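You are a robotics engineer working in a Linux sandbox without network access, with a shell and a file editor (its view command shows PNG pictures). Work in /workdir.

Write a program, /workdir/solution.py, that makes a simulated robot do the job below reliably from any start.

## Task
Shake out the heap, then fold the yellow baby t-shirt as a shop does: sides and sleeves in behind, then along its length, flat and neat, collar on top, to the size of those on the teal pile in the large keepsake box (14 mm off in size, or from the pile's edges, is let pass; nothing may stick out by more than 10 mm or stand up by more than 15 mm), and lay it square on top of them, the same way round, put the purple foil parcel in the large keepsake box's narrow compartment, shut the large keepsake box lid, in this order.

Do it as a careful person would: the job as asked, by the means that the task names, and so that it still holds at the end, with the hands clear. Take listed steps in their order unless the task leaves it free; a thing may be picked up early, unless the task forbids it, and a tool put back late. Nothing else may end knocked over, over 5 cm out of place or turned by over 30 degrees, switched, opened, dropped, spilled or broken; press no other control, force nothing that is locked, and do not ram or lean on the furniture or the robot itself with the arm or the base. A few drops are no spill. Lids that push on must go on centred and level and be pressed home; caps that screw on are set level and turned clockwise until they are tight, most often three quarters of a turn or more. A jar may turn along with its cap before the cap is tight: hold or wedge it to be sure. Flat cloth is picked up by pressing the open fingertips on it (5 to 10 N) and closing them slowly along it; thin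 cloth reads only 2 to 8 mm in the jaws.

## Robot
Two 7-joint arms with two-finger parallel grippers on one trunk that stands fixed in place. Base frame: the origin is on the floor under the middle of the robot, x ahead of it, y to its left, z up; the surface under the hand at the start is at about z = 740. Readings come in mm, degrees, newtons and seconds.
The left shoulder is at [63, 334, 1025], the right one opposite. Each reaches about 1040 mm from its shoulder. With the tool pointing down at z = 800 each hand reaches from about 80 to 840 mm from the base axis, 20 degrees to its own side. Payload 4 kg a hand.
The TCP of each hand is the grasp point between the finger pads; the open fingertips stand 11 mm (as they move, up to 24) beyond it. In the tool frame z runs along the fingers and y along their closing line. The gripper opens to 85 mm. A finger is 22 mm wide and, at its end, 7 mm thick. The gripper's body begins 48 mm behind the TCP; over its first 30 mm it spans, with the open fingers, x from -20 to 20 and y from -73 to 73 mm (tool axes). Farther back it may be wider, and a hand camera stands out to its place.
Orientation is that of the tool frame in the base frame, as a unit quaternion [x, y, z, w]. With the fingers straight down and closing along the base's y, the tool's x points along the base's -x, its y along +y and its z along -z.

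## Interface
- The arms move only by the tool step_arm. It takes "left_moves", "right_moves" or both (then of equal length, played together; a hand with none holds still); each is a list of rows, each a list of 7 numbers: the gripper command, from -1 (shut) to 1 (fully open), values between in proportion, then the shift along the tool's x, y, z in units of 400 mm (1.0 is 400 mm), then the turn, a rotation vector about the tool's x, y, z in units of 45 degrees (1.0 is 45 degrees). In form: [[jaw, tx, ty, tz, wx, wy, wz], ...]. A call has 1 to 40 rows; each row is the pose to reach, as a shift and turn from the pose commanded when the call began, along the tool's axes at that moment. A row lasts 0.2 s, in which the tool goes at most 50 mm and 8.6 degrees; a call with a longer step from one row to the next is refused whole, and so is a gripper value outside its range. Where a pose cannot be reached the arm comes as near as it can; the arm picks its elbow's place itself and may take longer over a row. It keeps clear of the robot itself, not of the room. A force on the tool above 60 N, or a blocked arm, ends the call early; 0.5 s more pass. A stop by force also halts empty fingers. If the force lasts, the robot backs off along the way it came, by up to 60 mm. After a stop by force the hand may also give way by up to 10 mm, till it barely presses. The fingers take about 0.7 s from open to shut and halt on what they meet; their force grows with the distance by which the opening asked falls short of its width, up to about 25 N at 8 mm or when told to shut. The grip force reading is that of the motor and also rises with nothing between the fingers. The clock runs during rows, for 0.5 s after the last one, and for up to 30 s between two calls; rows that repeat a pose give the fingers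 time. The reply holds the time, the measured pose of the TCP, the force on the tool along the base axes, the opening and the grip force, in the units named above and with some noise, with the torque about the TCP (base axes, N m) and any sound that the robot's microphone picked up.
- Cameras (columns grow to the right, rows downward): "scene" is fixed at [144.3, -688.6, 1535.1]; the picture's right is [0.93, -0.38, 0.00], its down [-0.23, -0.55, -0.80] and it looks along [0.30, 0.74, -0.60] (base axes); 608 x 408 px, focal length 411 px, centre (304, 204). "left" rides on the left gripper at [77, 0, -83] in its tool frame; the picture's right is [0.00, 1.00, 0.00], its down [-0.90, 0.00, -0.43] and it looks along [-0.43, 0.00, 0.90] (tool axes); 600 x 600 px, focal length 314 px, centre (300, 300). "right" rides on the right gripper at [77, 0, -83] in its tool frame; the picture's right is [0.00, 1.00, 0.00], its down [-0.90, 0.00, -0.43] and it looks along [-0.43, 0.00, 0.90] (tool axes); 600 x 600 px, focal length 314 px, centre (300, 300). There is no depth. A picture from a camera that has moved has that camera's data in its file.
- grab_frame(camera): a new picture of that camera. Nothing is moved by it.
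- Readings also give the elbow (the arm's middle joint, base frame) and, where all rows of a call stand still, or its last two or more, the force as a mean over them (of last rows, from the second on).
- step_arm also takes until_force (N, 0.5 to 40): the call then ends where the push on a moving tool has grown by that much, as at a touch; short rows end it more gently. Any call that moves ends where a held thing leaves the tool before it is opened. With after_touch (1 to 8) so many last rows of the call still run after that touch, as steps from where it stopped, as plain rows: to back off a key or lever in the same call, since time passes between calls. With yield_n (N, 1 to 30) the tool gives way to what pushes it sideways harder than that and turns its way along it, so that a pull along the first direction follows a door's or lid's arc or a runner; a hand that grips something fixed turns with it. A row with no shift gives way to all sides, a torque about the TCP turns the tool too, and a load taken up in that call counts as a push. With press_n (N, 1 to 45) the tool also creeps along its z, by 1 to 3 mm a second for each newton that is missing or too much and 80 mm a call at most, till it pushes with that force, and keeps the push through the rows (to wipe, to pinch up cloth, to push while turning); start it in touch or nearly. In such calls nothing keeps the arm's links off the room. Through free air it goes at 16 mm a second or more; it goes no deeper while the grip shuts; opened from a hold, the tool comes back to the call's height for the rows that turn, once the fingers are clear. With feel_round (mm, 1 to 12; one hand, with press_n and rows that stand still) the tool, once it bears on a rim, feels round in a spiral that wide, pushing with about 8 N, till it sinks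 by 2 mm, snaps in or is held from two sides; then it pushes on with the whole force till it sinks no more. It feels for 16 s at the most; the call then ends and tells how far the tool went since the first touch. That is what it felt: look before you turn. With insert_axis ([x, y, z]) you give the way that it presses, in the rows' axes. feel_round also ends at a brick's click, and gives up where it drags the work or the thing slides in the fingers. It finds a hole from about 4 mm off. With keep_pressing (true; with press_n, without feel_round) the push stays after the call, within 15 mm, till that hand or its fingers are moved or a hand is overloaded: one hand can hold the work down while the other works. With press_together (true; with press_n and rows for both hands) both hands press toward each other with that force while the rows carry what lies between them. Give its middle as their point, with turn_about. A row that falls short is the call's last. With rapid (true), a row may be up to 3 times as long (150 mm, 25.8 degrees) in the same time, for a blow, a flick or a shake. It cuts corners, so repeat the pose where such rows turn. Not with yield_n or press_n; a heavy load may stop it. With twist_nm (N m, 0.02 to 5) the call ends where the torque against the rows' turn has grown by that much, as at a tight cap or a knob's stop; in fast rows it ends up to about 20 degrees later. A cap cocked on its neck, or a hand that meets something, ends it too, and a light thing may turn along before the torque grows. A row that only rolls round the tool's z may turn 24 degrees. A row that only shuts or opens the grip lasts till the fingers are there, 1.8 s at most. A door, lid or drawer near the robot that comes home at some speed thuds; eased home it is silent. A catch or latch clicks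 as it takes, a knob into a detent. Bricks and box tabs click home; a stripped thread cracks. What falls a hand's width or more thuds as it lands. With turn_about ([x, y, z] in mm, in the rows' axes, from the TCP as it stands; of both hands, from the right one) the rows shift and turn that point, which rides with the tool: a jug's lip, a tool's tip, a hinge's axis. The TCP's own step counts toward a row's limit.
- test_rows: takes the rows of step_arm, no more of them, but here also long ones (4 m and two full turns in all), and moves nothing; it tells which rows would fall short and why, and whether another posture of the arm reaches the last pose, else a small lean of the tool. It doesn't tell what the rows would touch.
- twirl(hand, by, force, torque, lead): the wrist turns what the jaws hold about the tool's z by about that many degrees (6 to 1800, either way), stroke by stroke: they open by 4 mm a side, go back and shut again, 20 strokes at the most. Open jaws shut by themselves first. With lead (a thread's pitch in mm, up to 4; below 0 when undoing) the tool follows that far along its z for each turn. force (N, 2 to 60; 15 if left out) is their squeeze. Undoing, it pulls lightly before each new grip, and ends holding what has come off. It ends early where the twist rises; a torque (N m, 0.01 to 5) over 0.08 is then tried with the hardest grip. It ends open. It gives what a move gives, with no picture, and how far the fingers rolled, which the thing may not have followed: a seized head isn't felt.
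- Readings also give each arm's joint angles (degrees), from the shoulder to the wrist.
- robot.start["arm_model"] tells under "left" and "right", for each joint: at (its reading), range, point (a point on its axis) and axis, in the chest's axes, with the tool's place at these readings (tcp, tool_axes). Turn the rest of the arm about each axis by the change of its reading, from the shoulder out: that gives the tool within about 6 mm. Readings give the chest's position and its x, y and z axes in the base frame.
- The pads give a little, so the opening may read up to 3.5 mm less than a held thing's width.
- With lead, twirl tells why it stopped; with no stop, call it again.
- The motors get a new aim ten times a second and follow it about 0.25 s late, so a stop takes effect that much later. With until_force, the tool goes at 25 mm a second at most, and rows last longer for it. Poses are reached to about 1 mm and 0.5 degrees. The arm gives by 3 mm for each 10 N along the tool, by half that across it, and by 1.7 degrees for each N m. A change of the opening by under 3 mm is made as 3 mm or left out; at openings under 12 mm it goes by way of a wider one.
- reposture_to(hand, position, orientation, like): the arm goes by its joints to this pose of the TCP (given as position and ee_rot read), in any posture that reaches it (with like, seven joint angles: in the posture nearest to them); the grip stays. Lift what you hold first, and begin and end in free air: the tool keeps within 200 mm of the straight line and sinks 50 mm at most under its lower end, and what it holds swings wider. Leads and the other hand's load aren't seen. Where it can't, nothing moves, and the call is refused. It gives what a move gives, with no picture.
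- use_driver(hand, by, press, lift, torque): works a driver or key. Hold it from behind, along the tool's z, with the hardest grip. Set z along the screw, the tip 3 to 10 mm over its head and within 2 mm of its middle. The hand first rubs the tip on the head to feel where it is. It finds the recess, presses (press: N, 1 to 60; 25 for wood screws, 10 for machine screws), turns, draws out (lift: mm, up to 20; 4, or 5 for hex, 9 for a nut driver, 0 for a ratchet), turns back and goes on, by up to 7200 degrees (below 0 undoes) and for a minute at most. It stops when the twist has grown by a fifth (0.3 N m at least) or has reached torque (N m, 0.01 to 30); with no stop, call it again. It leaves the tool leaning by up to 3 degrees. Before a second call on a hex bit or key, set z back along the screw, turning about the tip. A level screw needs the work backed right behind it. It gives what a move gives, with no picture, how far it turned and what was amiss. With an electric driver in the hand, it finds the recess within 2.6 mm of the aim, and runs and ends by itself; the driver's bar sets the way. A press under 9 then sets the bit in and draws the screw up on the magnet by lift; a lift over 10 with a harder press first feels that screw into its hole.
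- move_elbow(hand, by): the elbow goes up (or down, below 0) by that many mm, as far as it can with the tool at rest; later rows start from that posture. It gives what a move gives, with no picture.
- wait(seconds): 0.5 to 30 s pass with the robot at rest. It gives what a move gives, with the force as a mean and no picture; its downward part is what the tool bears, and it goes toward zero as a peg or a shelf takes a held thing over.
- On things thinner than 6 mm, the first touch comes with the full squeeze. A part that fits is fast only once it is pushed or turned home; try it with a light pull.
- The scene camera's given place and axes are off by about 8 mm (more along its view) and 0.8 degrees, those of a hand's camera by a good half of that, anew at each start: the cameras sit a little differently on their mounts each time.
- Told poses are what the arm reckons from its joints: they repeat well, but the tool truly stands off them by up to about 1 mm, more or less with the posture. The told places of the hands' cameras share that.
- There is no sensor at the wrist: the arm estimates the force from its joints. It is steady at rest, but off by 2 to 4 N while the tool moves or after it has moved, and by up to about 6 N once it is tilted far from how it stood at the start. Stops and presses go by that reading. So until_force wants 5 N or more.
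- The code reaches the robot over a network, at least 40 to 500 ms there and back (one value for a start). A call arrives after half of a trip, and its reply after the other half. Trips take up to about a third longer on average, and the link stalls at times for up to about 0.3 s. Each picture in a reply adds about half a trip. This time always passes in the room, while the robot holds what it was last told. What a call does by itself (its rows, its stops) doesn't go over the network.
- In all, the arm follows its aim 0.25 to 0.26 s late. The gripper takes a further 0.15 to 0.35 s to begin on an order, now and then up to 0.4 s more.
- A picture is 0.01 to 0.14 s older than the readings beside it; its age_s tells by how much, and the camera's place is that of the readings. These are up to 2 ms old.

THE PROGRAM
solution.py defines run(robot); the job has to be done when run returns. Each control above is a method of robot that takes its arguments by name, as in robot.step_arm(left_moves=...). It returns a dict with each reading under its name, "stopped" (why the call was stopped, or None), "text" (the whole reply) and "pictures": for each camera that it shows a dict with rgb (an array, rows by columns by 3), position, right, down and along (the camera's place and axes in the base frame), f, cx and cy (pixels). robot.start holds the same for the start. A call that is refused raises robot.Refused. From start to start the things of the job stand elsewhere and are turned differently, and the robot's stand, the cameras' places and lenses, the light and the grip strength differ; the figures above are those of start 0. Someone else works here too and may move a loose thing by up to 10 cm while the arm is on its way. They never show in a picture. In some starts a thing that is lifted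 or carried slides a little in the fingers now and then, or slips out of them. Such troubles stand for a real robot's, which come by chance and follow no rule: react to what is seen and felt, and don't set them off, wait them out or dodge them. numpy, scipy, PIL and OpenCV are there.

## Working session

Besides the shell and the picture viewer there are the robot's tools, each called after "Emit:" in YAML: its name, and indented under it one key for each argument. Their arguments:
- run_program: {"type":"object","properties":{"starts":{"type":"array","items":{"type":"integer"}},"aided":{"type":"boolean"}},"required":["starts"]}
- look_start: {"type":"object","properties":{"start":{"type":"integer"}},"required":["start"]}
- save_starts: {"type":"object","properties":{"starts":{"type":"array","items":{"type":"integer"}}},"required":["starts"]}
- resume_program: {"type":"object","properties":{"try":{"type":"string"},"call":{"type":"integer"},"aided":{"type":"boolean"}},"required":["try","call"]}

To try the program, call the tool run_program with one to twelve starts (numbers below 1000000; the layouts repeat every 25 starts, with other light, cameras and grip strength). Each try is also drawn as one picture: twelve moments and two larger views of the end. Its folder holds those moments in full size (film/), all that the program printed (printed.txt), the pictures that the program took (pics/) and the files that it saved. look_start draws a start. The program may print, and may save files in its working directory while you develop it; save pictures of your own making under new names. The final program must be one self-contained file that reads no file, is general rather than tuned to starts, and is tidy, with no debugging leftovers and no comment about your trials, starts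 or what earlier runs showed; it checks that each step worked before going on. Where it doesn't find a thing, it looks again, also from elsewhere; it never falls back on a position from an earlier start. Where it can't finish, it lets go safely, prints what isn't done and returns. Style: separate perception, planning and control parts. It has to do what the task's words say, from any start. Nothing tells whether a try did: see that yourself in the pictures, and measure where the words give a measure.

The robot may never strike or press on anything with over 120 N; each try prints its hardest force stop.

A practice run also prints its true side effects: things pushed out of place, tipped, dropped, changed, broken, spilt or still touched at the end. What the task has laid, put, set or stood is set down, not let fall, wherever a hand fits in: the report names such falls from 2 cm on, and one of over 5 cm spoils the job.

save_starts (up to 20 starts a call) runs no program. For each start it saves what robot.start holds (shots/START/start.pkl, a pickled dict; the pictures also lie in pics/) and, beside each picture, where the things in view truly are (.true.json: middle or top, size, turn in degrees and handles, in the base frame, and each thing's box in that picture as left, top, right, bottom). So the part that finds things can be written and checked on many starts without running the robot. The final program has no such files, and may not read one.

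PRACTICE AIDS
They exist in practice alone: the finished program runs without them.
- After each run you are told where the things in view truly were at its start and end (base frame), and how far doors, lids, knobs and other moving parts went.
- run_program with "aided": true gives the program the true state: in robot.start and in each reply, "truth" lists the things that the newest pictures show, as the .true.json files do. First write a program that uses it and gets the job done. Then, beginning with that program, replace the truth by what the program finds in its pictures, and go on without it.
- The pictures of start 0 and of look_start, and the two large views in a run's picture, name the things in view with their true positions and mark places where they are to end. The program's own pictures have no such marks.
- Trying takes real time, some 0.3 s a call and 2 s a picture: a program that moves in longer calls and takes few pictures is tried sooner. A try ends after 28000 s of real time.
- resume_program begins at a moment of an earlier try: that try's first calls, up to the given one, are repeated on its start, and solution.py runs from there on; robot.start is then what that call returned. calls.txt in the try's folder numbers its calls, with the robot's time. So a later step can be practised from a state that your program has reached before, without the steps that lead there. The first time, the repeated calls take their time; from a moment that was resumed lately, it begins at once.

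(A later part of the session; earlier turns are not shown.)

View /workdir/view/a.png

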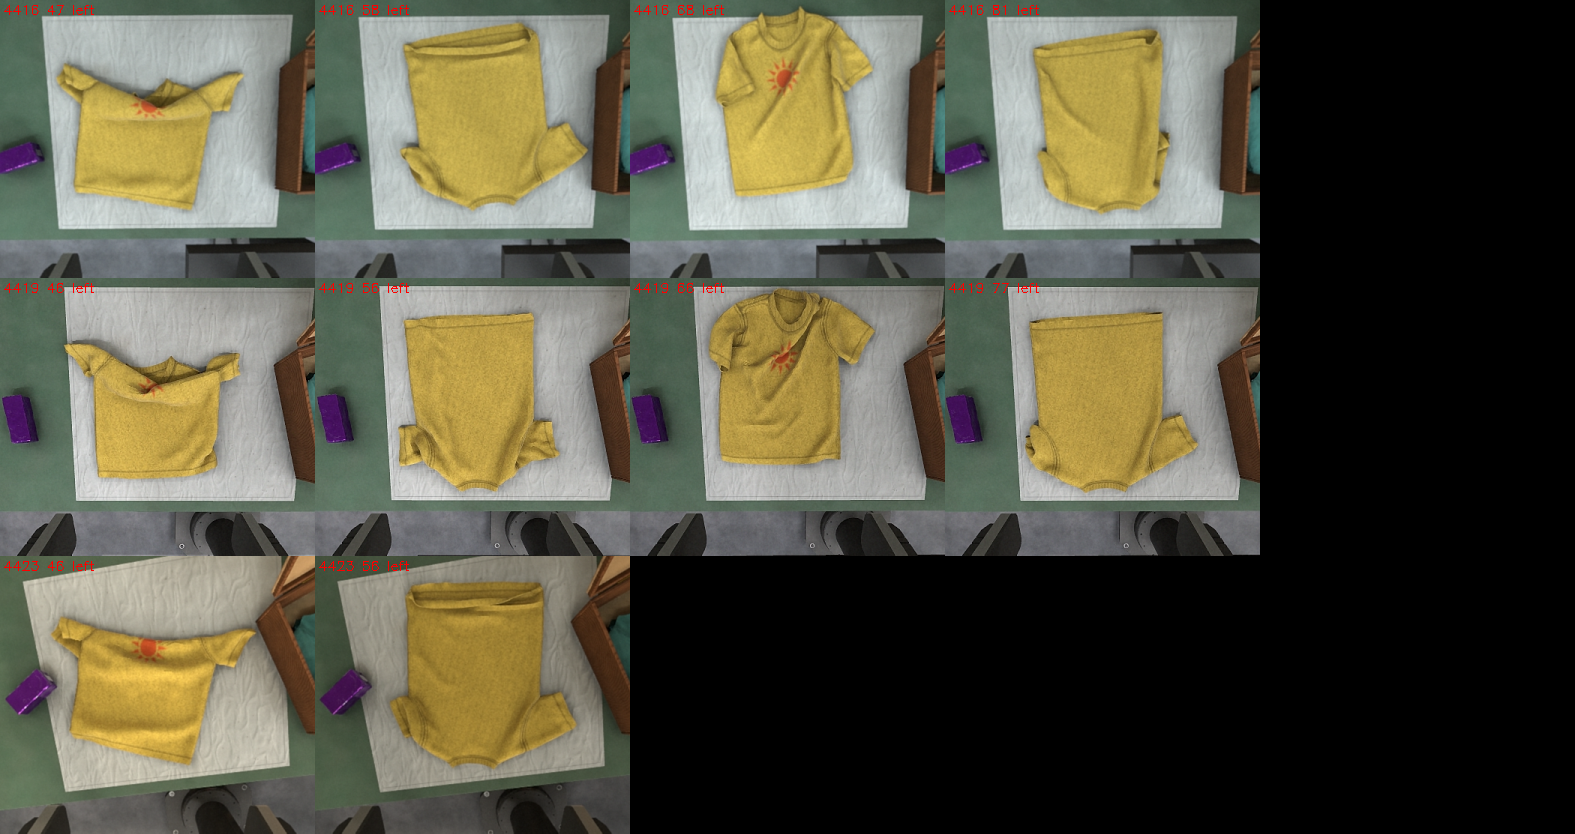

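```bash
cd /workdir; wc src/*; cat src/p0_head* src/p1_see*
```

```text
    99    420   3203 src/p0_head.py
   623   3996  32108 src/p1_see.py
   489   3525  27592 src/p2_plan.py
   199   1315  11342 src/p3_move.py
   635   3545  34401 src/p4_job.py
  2045  12801 108646 total
"""Shake out and fold the yellow t-shirt, lay it on the pile in the keepsake box, put the
parcel in the narrow compartment and shut the lid.

Units are mm and degrees, in the base frame.  The parts are: geometry, perception (pictures to
places), planning (places to collision-free hand paths), control (paths to robot calls), and
the job, which strings them together and checks each step.
"""
from contextlib import suppress
from dataclasses import dataclass
from itertools import combinations, cycle, permutations, product

import cv2
import numpy as np
from scipy.ndimage import distance_transform_edt, map_coordinates
from scipy.optimize import least_squares, minimize
from scipy.signal import find_peaks
from scipy.spatial.transform import Rotation

HANDS = ('left', 'right')
SIDE = {'left': 1, 'right': -1}
OTHER = {'left': 'right', 'right': 'left'}
UP = np.array([0., 0., 1.])

NOMINAL_TABLE = 740.
BOX_HALF = np.array([120.5, 138.3])     # front to hinge, side to side
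BOX_HEIGHT = 84.
BOX_WALL = 6.
SLOT_OFFSET = -101.                   # middle of the narrow compartment, across the box
SLOT_WIDTH = 62.
SLOT_FLOOR = 42.
DIVIDER_OFFSET = -68.
DIVIDER_HEIGHT = 64.
LID_LENGTH = 242.
LID_THICKNESS = 20.
LID_OPEN = 102.
PILE_HEIGHT = 44.
PILE_SIZE = np.array([178., 163.])    # collar to fold, side to side
PARCEL_SIZE = np.array([90., 40., 36.])
SHIRT_LENGTH = 355.
SHIRT_WIDTH = 257.
SHIRT_SPAN = 400.
SHIRT_THICKNESS = 20.                 # when folded
HEAP_AREA = 30000.                    # the most that a heap covers
FOLD_AIM = -82.                       # where the folded end is to lie, from the pile's middle
FULL_DROP = 335.                      # how far the shirt hangs down from a cuff


class Setback(Exception):
    """A step did not go as planned."""


# ======================================================================================
# Geometry
# ======================================================================================

def wrap(angle, period=360.):
    return (angle + period / 2) % period - period / 2


def heading(angle):
    """Level unit vector(s) of a compass angle."""
    a = np.radians(angle)
    return np.stack([np.cos(a), np.sin(a), np.zeros_like(a)], -1)


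def bearing(v):
    v = np.asarray(v, float)
    return np.degrees(np.arctan2(v[..., 1], v[..., 0]))


def length(v):
    return np.linalg.norm(v, axis=-1)


def unit(v):
    return v / np.maximum(length(v), 1e-9)[..., None]


@dataclass
class Frame:
    """A level frame: u runs along its yaw, v to the left of that."""
    origin: np.ndarray
    yaw: float

    @property
    def axes(self):
        return np.array([heading(self.yaw), heading(self.yaw + 90.), UP])

    def at(self, u, v, height=0.):
        return self.origin + np.stack(np.broadcast_arrays(u, v, height), -1) @ self.axes

    def local(self, points):
        return (np.asarray(points) - self.origin) @ self.axes.T


def lid_point(box, out, across, angle=LID_OPEN, above=0.):
    """A point of the lid, `out` from the hinge and `above` its underside."""
    c, s = np.cos(np.radians(angle)), np.sin(np.radians(angle))
    return box.at(BOX_HALF[0] - out * c + above * s, across, BOX_HEIGHT + out * s + above * c)


# ======================================================================================
# Perception
# ======================================================================================

class Picture:
    """A picture with its camera; `mount` corrects the camera's told place and axes."""

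    def __init__(self, raw, mount=np.zeros(6)):
        self.raw = raw
        axes = np.array([raw['right'], raw['down'], raw['along']], float).T
        self.place = np.asarray(raw['position'], float) + axes @ mount[:3]
        self.axes = axes @ Rotation.from_rotvec(mount[3:], degrees=True).as_matrix()
        self.focal = raw['f']
        self.centre = np.array([raw['cx'], raw['cy']]) - .5

    @property
    def rgb(self):
        return np.asarray(self.raw['rgb'], np.float32)[..., :3]

    def project(self, points):
        p = (np.asarray(points, float) - self.place) @ self.axes
        return self.centre + self.focal * p[..., :2] / np.maximum(p[..., 2:], 1e-3)

    def rays(self, pixels):
        p = (np.asarray(pixels, float) - self.centre) / self.focal
        return unit(np.concatenate([p, np.ones_like(p[..., :1])], -1) @ self.axes.T)

    def on_plane(self, pixels, height):
        rays = self.rays(pixels)
        return self.place + rays * (height - self.place[2]) / rays[..., 2:]

    def sample(self, image, points):
        """The values of an image at a table of points; 0 outside the picture."""
        pixels = self.project(points).astype(np.float32)
        return cv2.remap(image.astype(np.float32), pixels[..., 0], pixels[..., 1], cv2.INTER_LINEAR)

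    def log_channels(self):
        return np.log(cv2.GaussianBlur(self.rgb, (0, 0), .8) + 4.).transpose(2, 0, 1)

    def colour(self, name):
        """Mask of one of the scene's colours, from ratios that hold in light and shade."""
        r, g, b = self.log_channels()
        red, warm, lit = r - g, g - b, np.maximum(r, g) > np.log(36.)
        if name == 'purple':
            return (red > .3) & (warm < -.45) & (b > np.log(24.))
        return lit & {'yellow': (red > -.1) & (warm > .42) & (warm - red > .3),
                      'rich yellow': (red > -.1) & (red < .45) & (warm - red > .5),
                      'glare': (g > np.log(232.)) & (warm > .2) & (abs(red) < .1),
                      'print': (red > .55) & (warm > .15),
                      'teal': (red < -.34) & (warm > -.15) & (warm < .3),
                      'table': (red > -.36) & (red < -.06) & (warm > .05) & (warm < .42),
                      'sheet': (abs(red) < .12) & (abs(warm) < .2) & (g > np.log(95.)),
                      'wood': (red + warm > .26) & (red > .02) & (warm > .05)}[name]

    def unobstructed(self):
        """The part of a hand camera's picture that its open fingers leave free."""
        mask = np.zeros(self.rgb.shape[:2], bool)
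        mask[2:int(self.centre[1] + .14 * self.focal), 2:-2] = True
        return mask


class Chart:
    """A level, square-meshed map: columns run along the frame's u, rows along its v."""

    def __init__(self, frame, half_u, half_v, step):
        self.frame, self.step, self.corner = frame, step, -np.array([half_u, half_v], float)
        self.u, self.v = np.meshgrid(np.arange(-half_u, half_u, step), np.arange(-half_v, half_v, step))
        self.points = frame.at(self.u, self.v)

    def mask(self, picture, mask):
        return picture.sample(mask, self.points) > .5

    def place(self, cells):
        uv = self.corner + self.step * np.asarray(cells, float)
        return self.frame.at(uv[..., 0], uv[..., 1])


def disc(radius):
    size = 2 * max(1, int(round(radius))) + 1
    return cv2.getStructuringElement(cv2.MORPH_ELLIPSE, (size, size))


def morph(mask, operation, radius):
    return cv2.morphologyEx(mask.astype(np.uint8), operation, disc(radius)) > 0


def outline(mask):
    """The outer contour of a mask's largest patch, or None."""
    found, _ = cv2.findContours(mask.astype(np.uint8), cv2.RETR_EXTERNAL, cv2.CHAIN_APPROX_NONE)
    return max(found, key=cv2.contourArea)[:, 0] if found else None


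def largest_patch(mask):
    """The largest patch of a mask, with its holes filled."""
    patch, contour = np.zeros(mask.shape, np.uint8), outline(mask)
    if contour is not None:
        cv2.fillPoly(patch, [contour], 1)
    return patch > 0


def grain(grey, fine, coarse):
    """A texture with its shading taken out and its contrast evened."""
    band = cv2.GaussianBlur(grey, (0, 0), fine) - cv2.GaussianBlur(grey, (0, 0), coarse)
    return band / np.sqrt(cv2.GaussianBlur(band ** 2, (0, 0), 1.2 * coarse) + 5e-5)


def table_matches(pictures, table):
    """Spots of the table's grain seen in two pictures: rows of (i, j, pixel i, pixel j, weight)."""
    middle = np.mean([p.place for p in pictures], 0)
    chart = Chart(Frame(np.r_[middle[0] + 60., middle[1], table], 0.), 400, 640, 2.)
    half, search = 18, 10
    grains, bare = [], []
    for p in pictures:
        grey = p.sample(np.log(p.rgb.mean(2) + 8.), chart.points)
        grains.append(np.pad(grain(grey, 1.3, 5.), half + search))
        mask = morph(chart.mask(p, (p.colour('table') | p.colour('sheet')) & p.unobstructed()), cv2.MORPH_CLOSE, 2)
        bare.append(cv2.erode(mask.astype(np.uint8), np.ones((49, 49)), borderValue=0) > 0)
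    rows = []
    for i, j in combinations(range(len(pictures)), 2):
        for r, c in np.argwhere((bare[i] & bare[j])[::14, ::14]) * 14:
            window = np.s_[r:r + 2 * (half + search) + 1, c:c + 2 * (half + search) + 1]
            tile = grains[i][window][search:-search, search:-search]
            score = cv2.matchTemplate(grains[j][window], tile, cv2.TM_CCOEFF_NORMED)
            _, peak, _, (x, y) = cv2.minMaxLoc(score)
            if peak < .35 or not (0 < x < 2 * search and 0 < y < 2 * search):
                continue
            n = score[y - 1:y + 2, x - 1:x + 2]
            twist = (n[2, 2] + n[0, 0] - n[0, 2] - n[2, 0]) / 4
            bend = -np.array([[n[1, 2] + n[1, 0] - 2 * peak, twist], [twist, n[2, 1] + n[0, 1] - 2 * peak]])
            sharpness = np.linalg.eigvalsh(bend)[0]
            if sharpness > .01:
                shift = [x - search, y - search] + np.linalg.solve(bend, [n[1, 2] - n[1, 0], n[2, 1] - n[0, 1]]) / 2
                rows.append([i, j, *pictures[i].project(chart.place([c, r])),
                             *pictures[j].project(chart.place([c, r] + shift)), np.sqrt(sharpness / (1.05 - peak))])
    return np.array(rows).reshape(-1, 7)


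def calibrate_mount(raws, table):
    """How a hand camera truly sits: the correction that makes its views of the table agree."""
    matches = table_matches([Picture(raw) for raw in raws], table)
    spread = np.array([4., 4., 6., .45, .45, .45])

    def disagreement(x):
        spots = np.zeros((2, len(matches), 3))
        for k, raw in enumerate(raws):
            picture = Picture(raw, x * spread)
            for end in (0, 1):
                seen = matches[:, end] == k
                spots[end, seen] = picture.on_plane(matches[seen, 2 + 2 * end:4 + 2 * end], table)
        return np.r_[(2. * (spots[0] - spots[1])[:, :2] * matches[:, 6:]).ravel(), .6 * x]

    return least_squares(disagreement, np.zeros(6), loss='soft_l1', f_scale=.7).x * spread


def find_table(pictures, table):
    """The table top's extent: near and far x, right and left y."""
    chart = Chart(Frame(np.array([650., 0., table]), 0.), 550, 1200, 3.)
    green = sum(chart.mask(p, p.colour('table') & p.unobstructed()) for p in pictures) > 0
    green = morph(green, cv2.MORPH_OPEN, 4)
    xs, ys = np.flatnonzero(green.sum(0) > 60), np.flatnonzero(green.sum(1) > 40)
    if not len(xs) or not len(ys):
        return None
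    (near, right, _), (far, left, _) = chart.place([[xs[0], ys[0]], [xs[-1], ys[-1]]])
    return near, far, right, left


def box_edges(box):
    """Points just inside and just outside the rim's three free edges and the lid's two sides."""
    t = np.linspace(-.9, .9, 25)
    rim = [(-BOX_HALF[0] + 0 * t, BOX_HALF[1] * t, 1., 0.)]
    rim += [(BOX_HALF[0] * t, s * BOX_HALF[1] + 0 * t, 0., -s) for s in (1., -1.)]
    return [np.concatenate([box.at(u + du * d, v + dv * d, BOX_HEIGHT) for u, v, du, dv in rim] +
                           [lid_point(box, 70. + 60. * t, s * (BOX_HALF[1] - d)) for s in (1., -1.)])
            for d in (2.5, -2.5)]


def pile_mask(picture, covered):
    """The pile's top: teal, or yellow once it is covered."""
    teal = picture.colour('teal') & picture.unobstructed()
    return teal | shirt_against_wood(picture) if covered else teal


def locate_box(pictures, table, covered=False):
    """The open box, roughly: around the pile, turned so that rim and lid fall on wood."""
    chart = Chart(Frame(np.array([600., 0., table + PILE_HEIGHT]), 0.), 400, 900, 3.)
    patches = [largest_patch(morph(chart.mask(p, pile_mask(p, covered)), cv2.MORPH_OPEN, 2)) for p in pictures]
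    best = int(np.argmax([patch.sum() for patch in patches]))
    if patches[best].sum() * chart.step ** 2 < .4 * PILE_SIZE.prod():
        return None
    pile, picture = chart.points[patches[best]].mean(0), pictures[best]
    wood = cv2.GaussianBlur(picture.colour('wood') - .5, (0, 0), 2.) * picture.unobstructed()
    t = np.linspace(-1., 1., 15)

    def match(box):
        def ring(grow, height):
            a, b = BOX_HALF + grow
            return np.concatenate([box.at(a * t, b, height), box.at(a * t, -b, height), box.at(-a, b * t, height)])
        lid = lid_point(box, np.array([[20.], [70.], [120.]]), 120. * t).reshape(-1, 3)
        beyond = np.concatenate([ring(18., BOX_HEIGHT), ring(18., 0.)]).reshape(2, -1, 3)
        return (picture.sample(wood, np.array([ring(-6., BOX_HEIGHT), lid])).sum()
                - picture.sample(wood, beyond).min(0).sum())

    guesses = [Frame(Frame(pile, yaw).at(du, dv, -PILE_HEIGHT), yaw)
               for yaw, du, dv in product(range(-60, 61, 4), range(-24, 25, 12), range(-56, -7, 12))]
    return max(guesses, key=match)


def refine_box(picture, guesses):
    """The box, finely, from a picture taken over it; None where its edges aren't near any guess."""
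    r, _, b = picture.rgb.transpose(2, 0, 1)
    warmth = np.clip((r - b) / (.35 * cv2.GaussianBlur(r, (0, 0), 6.) + 8.), 0., 1.)

    def moved(d, box):
        return Frame(box.at(d[0], d[1]), box.yaw + d[2] / 2.)

    def contrast(d, box, image):
        inside, outside = picture.sample(image, np.array(box_edges(moved(d, box))))
        return -np.mean(inside - outside)

    soft = cv2.GaussianBlur(warmth, (0, 0), 2.5)
    shifts = product(range(-20, 21, 5), range(-20, 21, 5), range(-12, 13, 4))
    shift, box = min(product(shifts, guesses), key=lambda trial: contrast(*trial, soft))
    for image, reach in ((soft, 3.), (cv2.GaussianBlur(warmth, (0, 0), .8), 1.5)):
        fit = minimize(contrast, shift, (box, image), 'Nelder-Mead',
                       options=dict(initial_simplex=shift + reach * np.eye(4, 3), xatol=.1, fatol=1e-3))
        shift = fit.x
    return moved(shift, box) if fit.fun < -.3 else None


def extent(local, stray=.3):
    """Low and high bounds in u and v of a patch's points, that percentage of stray ones left out."""
    return np.percentile(local[:, :2], [stray, 100. - stray], axis=0)


def find_pile(picture, box):
    """The middle of the pile's top, turned as the box."""
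    chart = Chart(Frame(box.at(0., 0., PILE_HEIGHT - .7 * SHIRT_THICKNESS), box.yaw), *BOX_HALF, 1.)
    patch = largest_patch(morph(chart.mask(picture, picture.colour('teal')), cv2.MORPH_OPEN, 1))
    if patch.sum() < .6 * PILE_SIZE.prod():
< truncated lines 348-455 >
...     free = p.unobstructed() & ~box_silhouette(p, box)
            view = chart.mask(p, free)
            agreed &= chart.mask(p, shirt_mask(p)) | ~view
            seen |= view
            printed |= chart.mask(p, p.colour('print') & free)
        x, y = chart.points[..., 0], chart.points[..., 1]
        on_table = (x > bounds[0] - 25) & (y > bounds[2] - 10) & (y < bounds[3] + 10)
        self.mask = largest_patch(morph(morph(agreed & seen & on_table, cv2.MORPH_CLOSE, 2), cv2.MORPH_OPEN, 2))
        self.area = self.mask.sum()
        if self.area < 6000:
            raise Setback('the shirt is not where it was')
        self.cut_off = (morph(self.mask, cv2.MORPH_DILATE, 4) & ~seen).sum() > 60
        self.print_area = (printed & self.mask).sum()
        self.middle = chart.points[self.mask].mean(0) - 4. * UP
        self.rim = resample(chart.place(outline(self.mask))) - 4. * UP
        self.depths = distance_transform_edt(self.mask) - distance_transform_edt(~self.mask)

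    def depth(self, points):
        """How far inside the outline the points lie; below 0 outside."""
        cells = (self.chart.frame.local(points)[..., :2] - self.chart.corner) / self.chart.step
        return map_coordinates(self.depths, [cells[..., 1], cells[..., 0]], order=1, mode='nearest')

    def covers(self, points):
        return self.depth(points) > 0


def resample(loop):
    """A closed line, smoothed, as points 1 mm apart, running counter-clockwise."""
    loop = np.mean([np.roll(loop, k, 0) for k in range(-2, 3)], 0)
    if np.cross(loop, np.roll(loop, -1, 0))[:, 2].sum() < 0:
        loop = loop[::-1]
    closed = np.vstack([loop, loop[:1]])
    run = np.r_[0., np.cumsum(length(np.diff(closed, axis=0)))]
    return np.stack([np.interp(np.arange(0., run[-1]), run, c) for c in closed.T], 1)


def sharp_corners(rim, arm, least):
    """Indices of the convex corners that turn by at least so many degrees within `arm` mm."""
    turn = wrap(bearing(np.roll(rim, -arm, 0) - rim) - bearing(rim - np.roll(rim, arm, 0)))
    peak = turn >= np.max([np.roll(turn, k) for k in range(-arm, arm + 1)], 0)
    return np.flatnonzero(peak & (turn > least))


def cuff_edges(rim, arm):
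    """Index pairs of the sharp corners that a short, straight edge joins, as at a cuff in plain view."""
    return [(i, j) for i, j in permutations(sharp_corners(rim, arm, 50.), 2)
            if 40 < length(rim[i] - rim[j]) < 85 and (j - i) % len(rim) < 1.25 * length(rim[i] - rim[j])]


def heap_cuff(footprint):
    """The right-hand cuff of a crumpled shirt: the one that shows farthest out, or the point farthest from that."""
    rim = footprint.rim
    reach = length(rim - footprint.middle)
    cuffs = [(reach[i] + reach[j], i if reach[i] > reach[j] else j, (rim[i] + rim[j]) / 2) for i, j in cuff_edges(rim, 10)]
    _, corner, middle = max(cuffs, key=lambda c: c[0], default=(0., reach.argmax(), rim[reach.argmax()]))
    return min(rim[corner], rim[length(rim - middle).argmax()], key=lambda p: p[1])


def free_cuffs(footprint, lane):
    """The middles of the cuffs that lie clear of the rest, the nearest first."""
    rim = footprint.rim
    middles = [(rim[i] + rim[j]) / 2 for i, j in cuff_edges(rim, 14) if length(rim[i] - rim[j]) > 58]
    return sorted(middles, key=lambda middle: lane.local(middle)[0])


def loose_ends(footprint, lane, turn):
    """Places to hang a crumpled shirt up by: a cuff if one shows, then ends of its outline, taken in turn."""
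    cuffs = [heap_cuff(footprint)] if footprint.area < HEAP_AREA else free_cuffs(footprint, lane)[:1]
    ways = np.roll([(-1., .2), (.3, 1.), (-1., -.5)], -turn, 0)
    return [*cuffs, *(lane.at(*extreme(footprint, lane, *way)) for way in ways[:2])]


def spread_cuffs(footprint, lane):
    """Both cuffs of a shirt that was laid by one of them and a corner of its hem, or None."""
    rim = footprint.rim
    for free in free_cuffs(footprint, lane):
        span = rim[length(rim - free).argmax()] - free
        if length(span) > 335. and span @ lane.axes[0] > 70.:
            return free + 12. * unit(span), free + span - 14. * unit(span)


def hanging_cloth(picture):
    cloth = picture.colour('yellow') & morph(picture.colour('rich yellow'), cv2.MORPH_DILATE, 6)
    return largest_patch(morph(morph(cloth, cv2.MORPH_CLOSE, 2), cv2.MORPH_OPEN, 4))


def hanging_tips(pictures, grip):
    """The low ends of a shirt that hangs from `grip`: where dips of its outline meet in all pictures."""
    sightings = []
    for p in pictures:
        cloth = hanging_cloth(p)
        bottom = np.pad((cloth * np.arange(len(cloth))[:, None]).max(0), 1)
        dips = find_peaks(bottom, height=bottom.max() - 60, prominence=5, distance=25)[0]
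        columns = np.arange(len(bottom))
        sightings.append([p.rays([columns[(abs(columns - c) < 30) & (bottom > bottom[c] - 12)].mean() - 1., bottom[c]])
                          for c in dips])
    places, meetings = np.array([p.place for p in pictures]), []
    for choice in product(*[range(len(rays)) for rays in sightings]):
        across = np.array([np.eye(3) - np.outer(rays[k], rays[k]) for rays, k in zip(sightings, choice)])
        tip = np.linalg.solve(across.sum(0), np.einsum('nij,nj->i', across, places))
        miss = length(np.einsum('nij,nj->ni', across, tip - places)).max()
        aside, drop = (tip - grip)[:2], grip[2] - tip[2]
        if miss < 16. and length(aside) < 125. and 130. < drop < 450.:
            meetings.append((miss + length(aside - (0., 25.)) / 20. + max(abs(drop - FULL_DROP) - 60., 0.) / 15., tip))
    tips = []
    for _, tip in sorted(meetings, key=lambda m: m[0]):
        if all(np.any(abs(tip - other)[:2] > (40., 70.)) and abs(tip - other)[2] < 70. for other in tips):
            tips.append(tip)
    return tips[:2]


def find_hem(footprint):
    """The hem as (frame at its middle with u into the shirt, width), or None."""
    rim, best = footprint.rim, (.5 if footprint.area < .8 * SHIRT_LENGTH * SHIRT_WIDTH else .25, None)
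    u, v = np.meshgrid(np.linspace(20., 140., 9), np.linspace(-.42, .42, 11))
    corners = sharp_corners(rim, 16, 32.)
    rounded = [i for i in sharp_corners(rim, 24, 45.) if abs(wrap(corners - i, len(rim))).min(initial=99) > 20]
    for i, j in permutations([*corners, *rounded], 2):
        width = length(rim[j] - rim[i])
        if not 190 < width < 290 or (j - i) % len(rim) > 1.3 * width:
            continue
        hem = Frame((rim[i] + rim[j]) / 2, bearing(rim[j] - rim[i]) + 90.)
        edge = hem.local(np.roll(rim, -i, 0)[:(j - i) % len(rim)])[:, 0]
        beside = max(footprint.covers(hem.at(u[0, :6], s * (width / 2 + 45.))).mean() for s in (1, -1))
        score = (footprint.covers(hem.at(u, v * width)).mean() - beside
                 - abs(width - SHIRT_WIDTH) / 300. - abs(edge).max() / 65.)
        if score > best[0]:
            best = (score, (hem, width))
    return best[1]


class FlatShirt:
    """A spread shirt, in a frame between the collar's tips with u toward the hem.

    Its flaw is above 1 where a part of it is turned over or rucked up too much for a neat fold.
    """
    TOP = np.array([[12., 0.], [10., 16.], [5., 32.], [1., 45.], [11., 62.], [21., 80.], [31., 98.]])
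    FLANK = np.c_[np.linspace(175., 315., 6), np.full(6, SHIRT_WIDTH / 2)]

    def __init__(self, footprint, hem, width):
        self.footprint = footprint
        half = np.vstack([self.TOP, self.FLANK])
        model = np.vstack([half, half * [1, -1]])
        depth = hem.local(footprint.rim)[:, 0].max()
        guess = Frame(hem.at(depth, 0.), wrap(hem.yaw + 180.))

        def moved(d):
            return Frame(guess.at(d[0], d[1]), guess.yaw + d[2] / 4.)

        def gaps(d):
            return footprint.depth(moved(d).at(*model.T))

        fit = least_squares(gaps, np.zeros(3), loss='soft_l1', f_scale=3.,
                            jac=lambda d: np.stack([(gaps(d + e) - gaps(d - e)) / 2 for e in np.eye(3)], 1))
        self.frame = moved(fit.x)
        sleeve = min(abs(extreme(footprint, self.frame, 0., side, (30., 200.))[1]) for side in (1, -1))
        self.flaw = max(np.sort(abs(fit.fun))[-3] / 11., (SHIRT_LENGTH - depth) / 18., (SHIRT_WIDTH - width) / 30.,
                        (SHIRT_SPAN / 2 - sleeve) / 58.)


def extreme(footprint, frame, du, dv, u_range=(-np.inf, np.inf)):
    """The outline's farthest point in a direction, as (u, v) in the frame."""
    rim = frame.local(footprint.rim)[:, :2]
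    rim = rim[(rim[:, 0] > u_range[0]) & (rim[:, 0] < u_range[1])]
    reach = rim @ unit(np.array([du, dv], float))
    return rim[reach > reach.max() - 1.5].mean(0)


def reach_across(footprint, frame, side, u):
    """How far the outline reaches to one side of the frame's u axis, at each u."""
    v = np.arange(0., 220.)
    return np.where(footprint.covers(frame.at(np.asarray(u)[..., None], side * v)), v, 0.).max(-1)


def reach_along(footprint, frame, v):
    """How far the outline reaches along the frame's u axis, in a finger's width about v."""
    u = np.arange(0., 420.)
    return np.where(footprint.covers(frame.at(u, v + np.array([[-8.], [0.], [8.]]))), u, 0.).max(1).mean()


def edge_line(footprint, frame, side, u_range):
    """The outline's edge on one side of the frame's u axis, as (slope, v at u = 0)."""
    rim = frame.local(footprint.rim)
    rim = rim[(rim[:, 0] > u_range[0]) & (rim[:, 0] < u_range[1]) & (side * rim[:, 1] > 0)]
    if len(rim) < 20:
        raise Setback('the shirt has lost its shape')
    return least_squares(lambda line: np.polyval(line, rim[:, 0]) - rim[:, 1], [0., np.median(rim[:, 1])],
                         loss='soft_l1', f_scale=3.).x


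def strip_frame(footprint, frame, u_range=(45., 310.)):
    """The frame along the middle of a shirt whose sides are folded, from the collar's end."""
    slope, offset = np.mean([edge_line(footprint, frame, side, u_range) for side in (1, -1)], 0)
    middle = Frame(frame.at(0., offset), frame.yaw + np.degrees(np.arctan(slope)))
    return Frame(middle.at(np.mean([extreme(footprint, middle, -1., .25 * side)[0] for side in (1, -1)]), 0.), middle.yaw)


def cloth_surface(pictures, masks, frame, half, heights, step=1.5):
    """Points (u, v, height) of the cloth's top, found where its grain agrees in all the pictures."""
    chart = Chart(frame, *half, step)
    layers = [np.dstack([grain(np.log(p.rgb[..., :2].mean(2) + 8.), .7, 3.), mask]) for p, mask in zip(pictures, masks)]
    scores = []
    for height in heights:
        seen = [p.sample(layer, chart.points + height * UP) for p, layer in zip(pictures, layers)]
        match = np.mean([a[..., 0] * b[..., 0] for a, b in combinations(seen, 2)], 0)
        scores.append(np.where(np.min(seen, 0)[..., 1] > .5, cv2.GaussianBlur(match, (0, 0), 5. / step), -1.))
    best = cv2.medianBlur(np.argmax(scores, 0).astype(np.uint8), 5)
    rough = cv2.morphologyEx(heights[best].astype(np.float32), cv2.MORPH_GRADIENT, disc(2)) > 14.
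    sure = morph((np.max(scores, 0) > .25) & ~rough, cv2.MORPH_OPEN, 3)
    return np.c_[chart.u[sure], chart.v[sure], heights[best[sure]]]


def nearest_cloth(pictures, strip, v):
    """The least u at which cloth shows on the table about that v, between hands that have lifted it."""
    u = np.arange(-20., 140., 2.)
    points = strip.at(u, v + np.linspace(-20., 10., 4)[:, None] * np.sign(v), 5.)
    seen = np.max([p.sample(p.colour('yellow'), points).mean(0) for p in pictures], 0) > .45
    return u[seen].min(initial=u[-1])


def held_shirt_frame(pictures, pile, held):
    """The frame of a shirt that lies on the pile while its collar is still held at a point, or None.

    It is that of the pile where the shirt lies as it should, and is found from the folded end.
    """
    chart = Chart(Frame(pile.at(0., 0., 14.), pile.yaw), 112, 104, 1.)
    patch = morph(np.any([chart.mask(p, shirt_against_wood(p)) for p in pictures], 0), cv2.MORPH_OPEN, 2)
    front = np.where(patch, chart.u, 0.).min(1)
    left, right = (np.median(front[abs(chart.v[:, 0] - v) < 13.]) for v in (45., -45.))
    near_fold = abs(chart.u[0] - max(left, right) - 28.) < 13.
    sides = [np.median(np.where(patch, side * chart.v, 0.).max(0)[near_fold]) for side in (1, -1)]
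    if max(abs(left - FOLD_AIM), abs(right - FOLD_AIM)) > 30. or abs(sum(sides) - PILE_SIZE[1]) > 30.:
        return None
    fold = pile.at((left + right) / 2, (sides[0] - sides[1]) / 2)
    turn = np.degrees(np.arctan2(right - left, 90.)) / 2 + wrap(bearing(held - fold) - pile.yaw) / 2
    return Frame(fold - FOLD_AIM * heading(pile.yaw + turn), pile.yaw + turn)


class Stack:
    """The shirt as it lies in the box, measured in the pile's frame."""
    LIMITS = {'size': 14., 'overhang': 12., 'shortfall': 14., 'sticking out': 10., 'standing up': 15., 'shape': 1.}

    def __init__(self, pictures, pile):
        masks = [shirt_against_wood(p) for p in pictures]
        chart = Chart(Frame(pile.at(0., 0., 15.), pile.yaw), 170, 170, 1.)
        patch = largest_patch(np.all([chart.mask(p, mask) for p, mask in zip(pictures, masks)], 0))
        self.surface = cloth_surface(pictures, masks, pile, (120., 120.), np.arange(-9., 80., 1.5))
        if patch.sum() < 3000 or len(self.surface) < 300:
            raise Setback('the shirt is not on the pile')
        cells = np.c_[chart.u[patch], chart.v[patch]]
        self.bounds = np.array([cells.min(0), cells.max(0)])
        size = self.bounds[1] - self.bounds[0]
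        beyond = self.bounds * [[-1.], [1.]] - PILE_SIZE / 2
        edges = [np.where(patch, -chart.u, -np.inf).max(1), *(np.where(patch, s * chart.v, -np.inf).max(0) for s in (1, -1))]
        printed = chart.mask(pictures[1], pictures[1].colour('print')) & patch
        front_up = printed.sum() > 600 and length(cells[printed[patch]].mean(0) - self.bounds.mean(0) + (32., 0.)) < 30.
        self.top, self.level = np.percentile(self.surface[:, 2], [99.5, 50.])
        self.errors = {'size': abs(size - PILE_SIZE).max(), 'overhang': beyond.max(), 'shortfall': -beyond.min(),
                       'sticking out': max(edge.max() - np.percentile(edge[np.isfinite(edge)], 65.) for edge in edges),
                       'standing up': self.top - min(self.level, SHIRT_THICKNESS),
                       'shape': (1. - patch.sum() / size.prod()) / .2 if front_up else 9.}

    def flaws(self):
        """Each error as a share of what is let pass."""
        return {name: error / self.LIMITS[name] for name, error in self.errors.items()}

    def bumps(self, above, reach):
        """The places, well apart and within reach of the middle, where the cloth is higher than that."""
        spots, rest = [], self.surface[self.surface[:, 2] > above]
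        while len(rest) > 25 and len(spots) < 6:
            peak = rest[rest[:, 2] > rest[:, 2].max() - 2.]
            spot = peak[length(peak - np.median(peak, 0)).argmin(), :2]
            spots.append(np.clip(spot, *reach))
            rest = rest[length(rest[:, :2] - spot) > 32.]
        return spots
```

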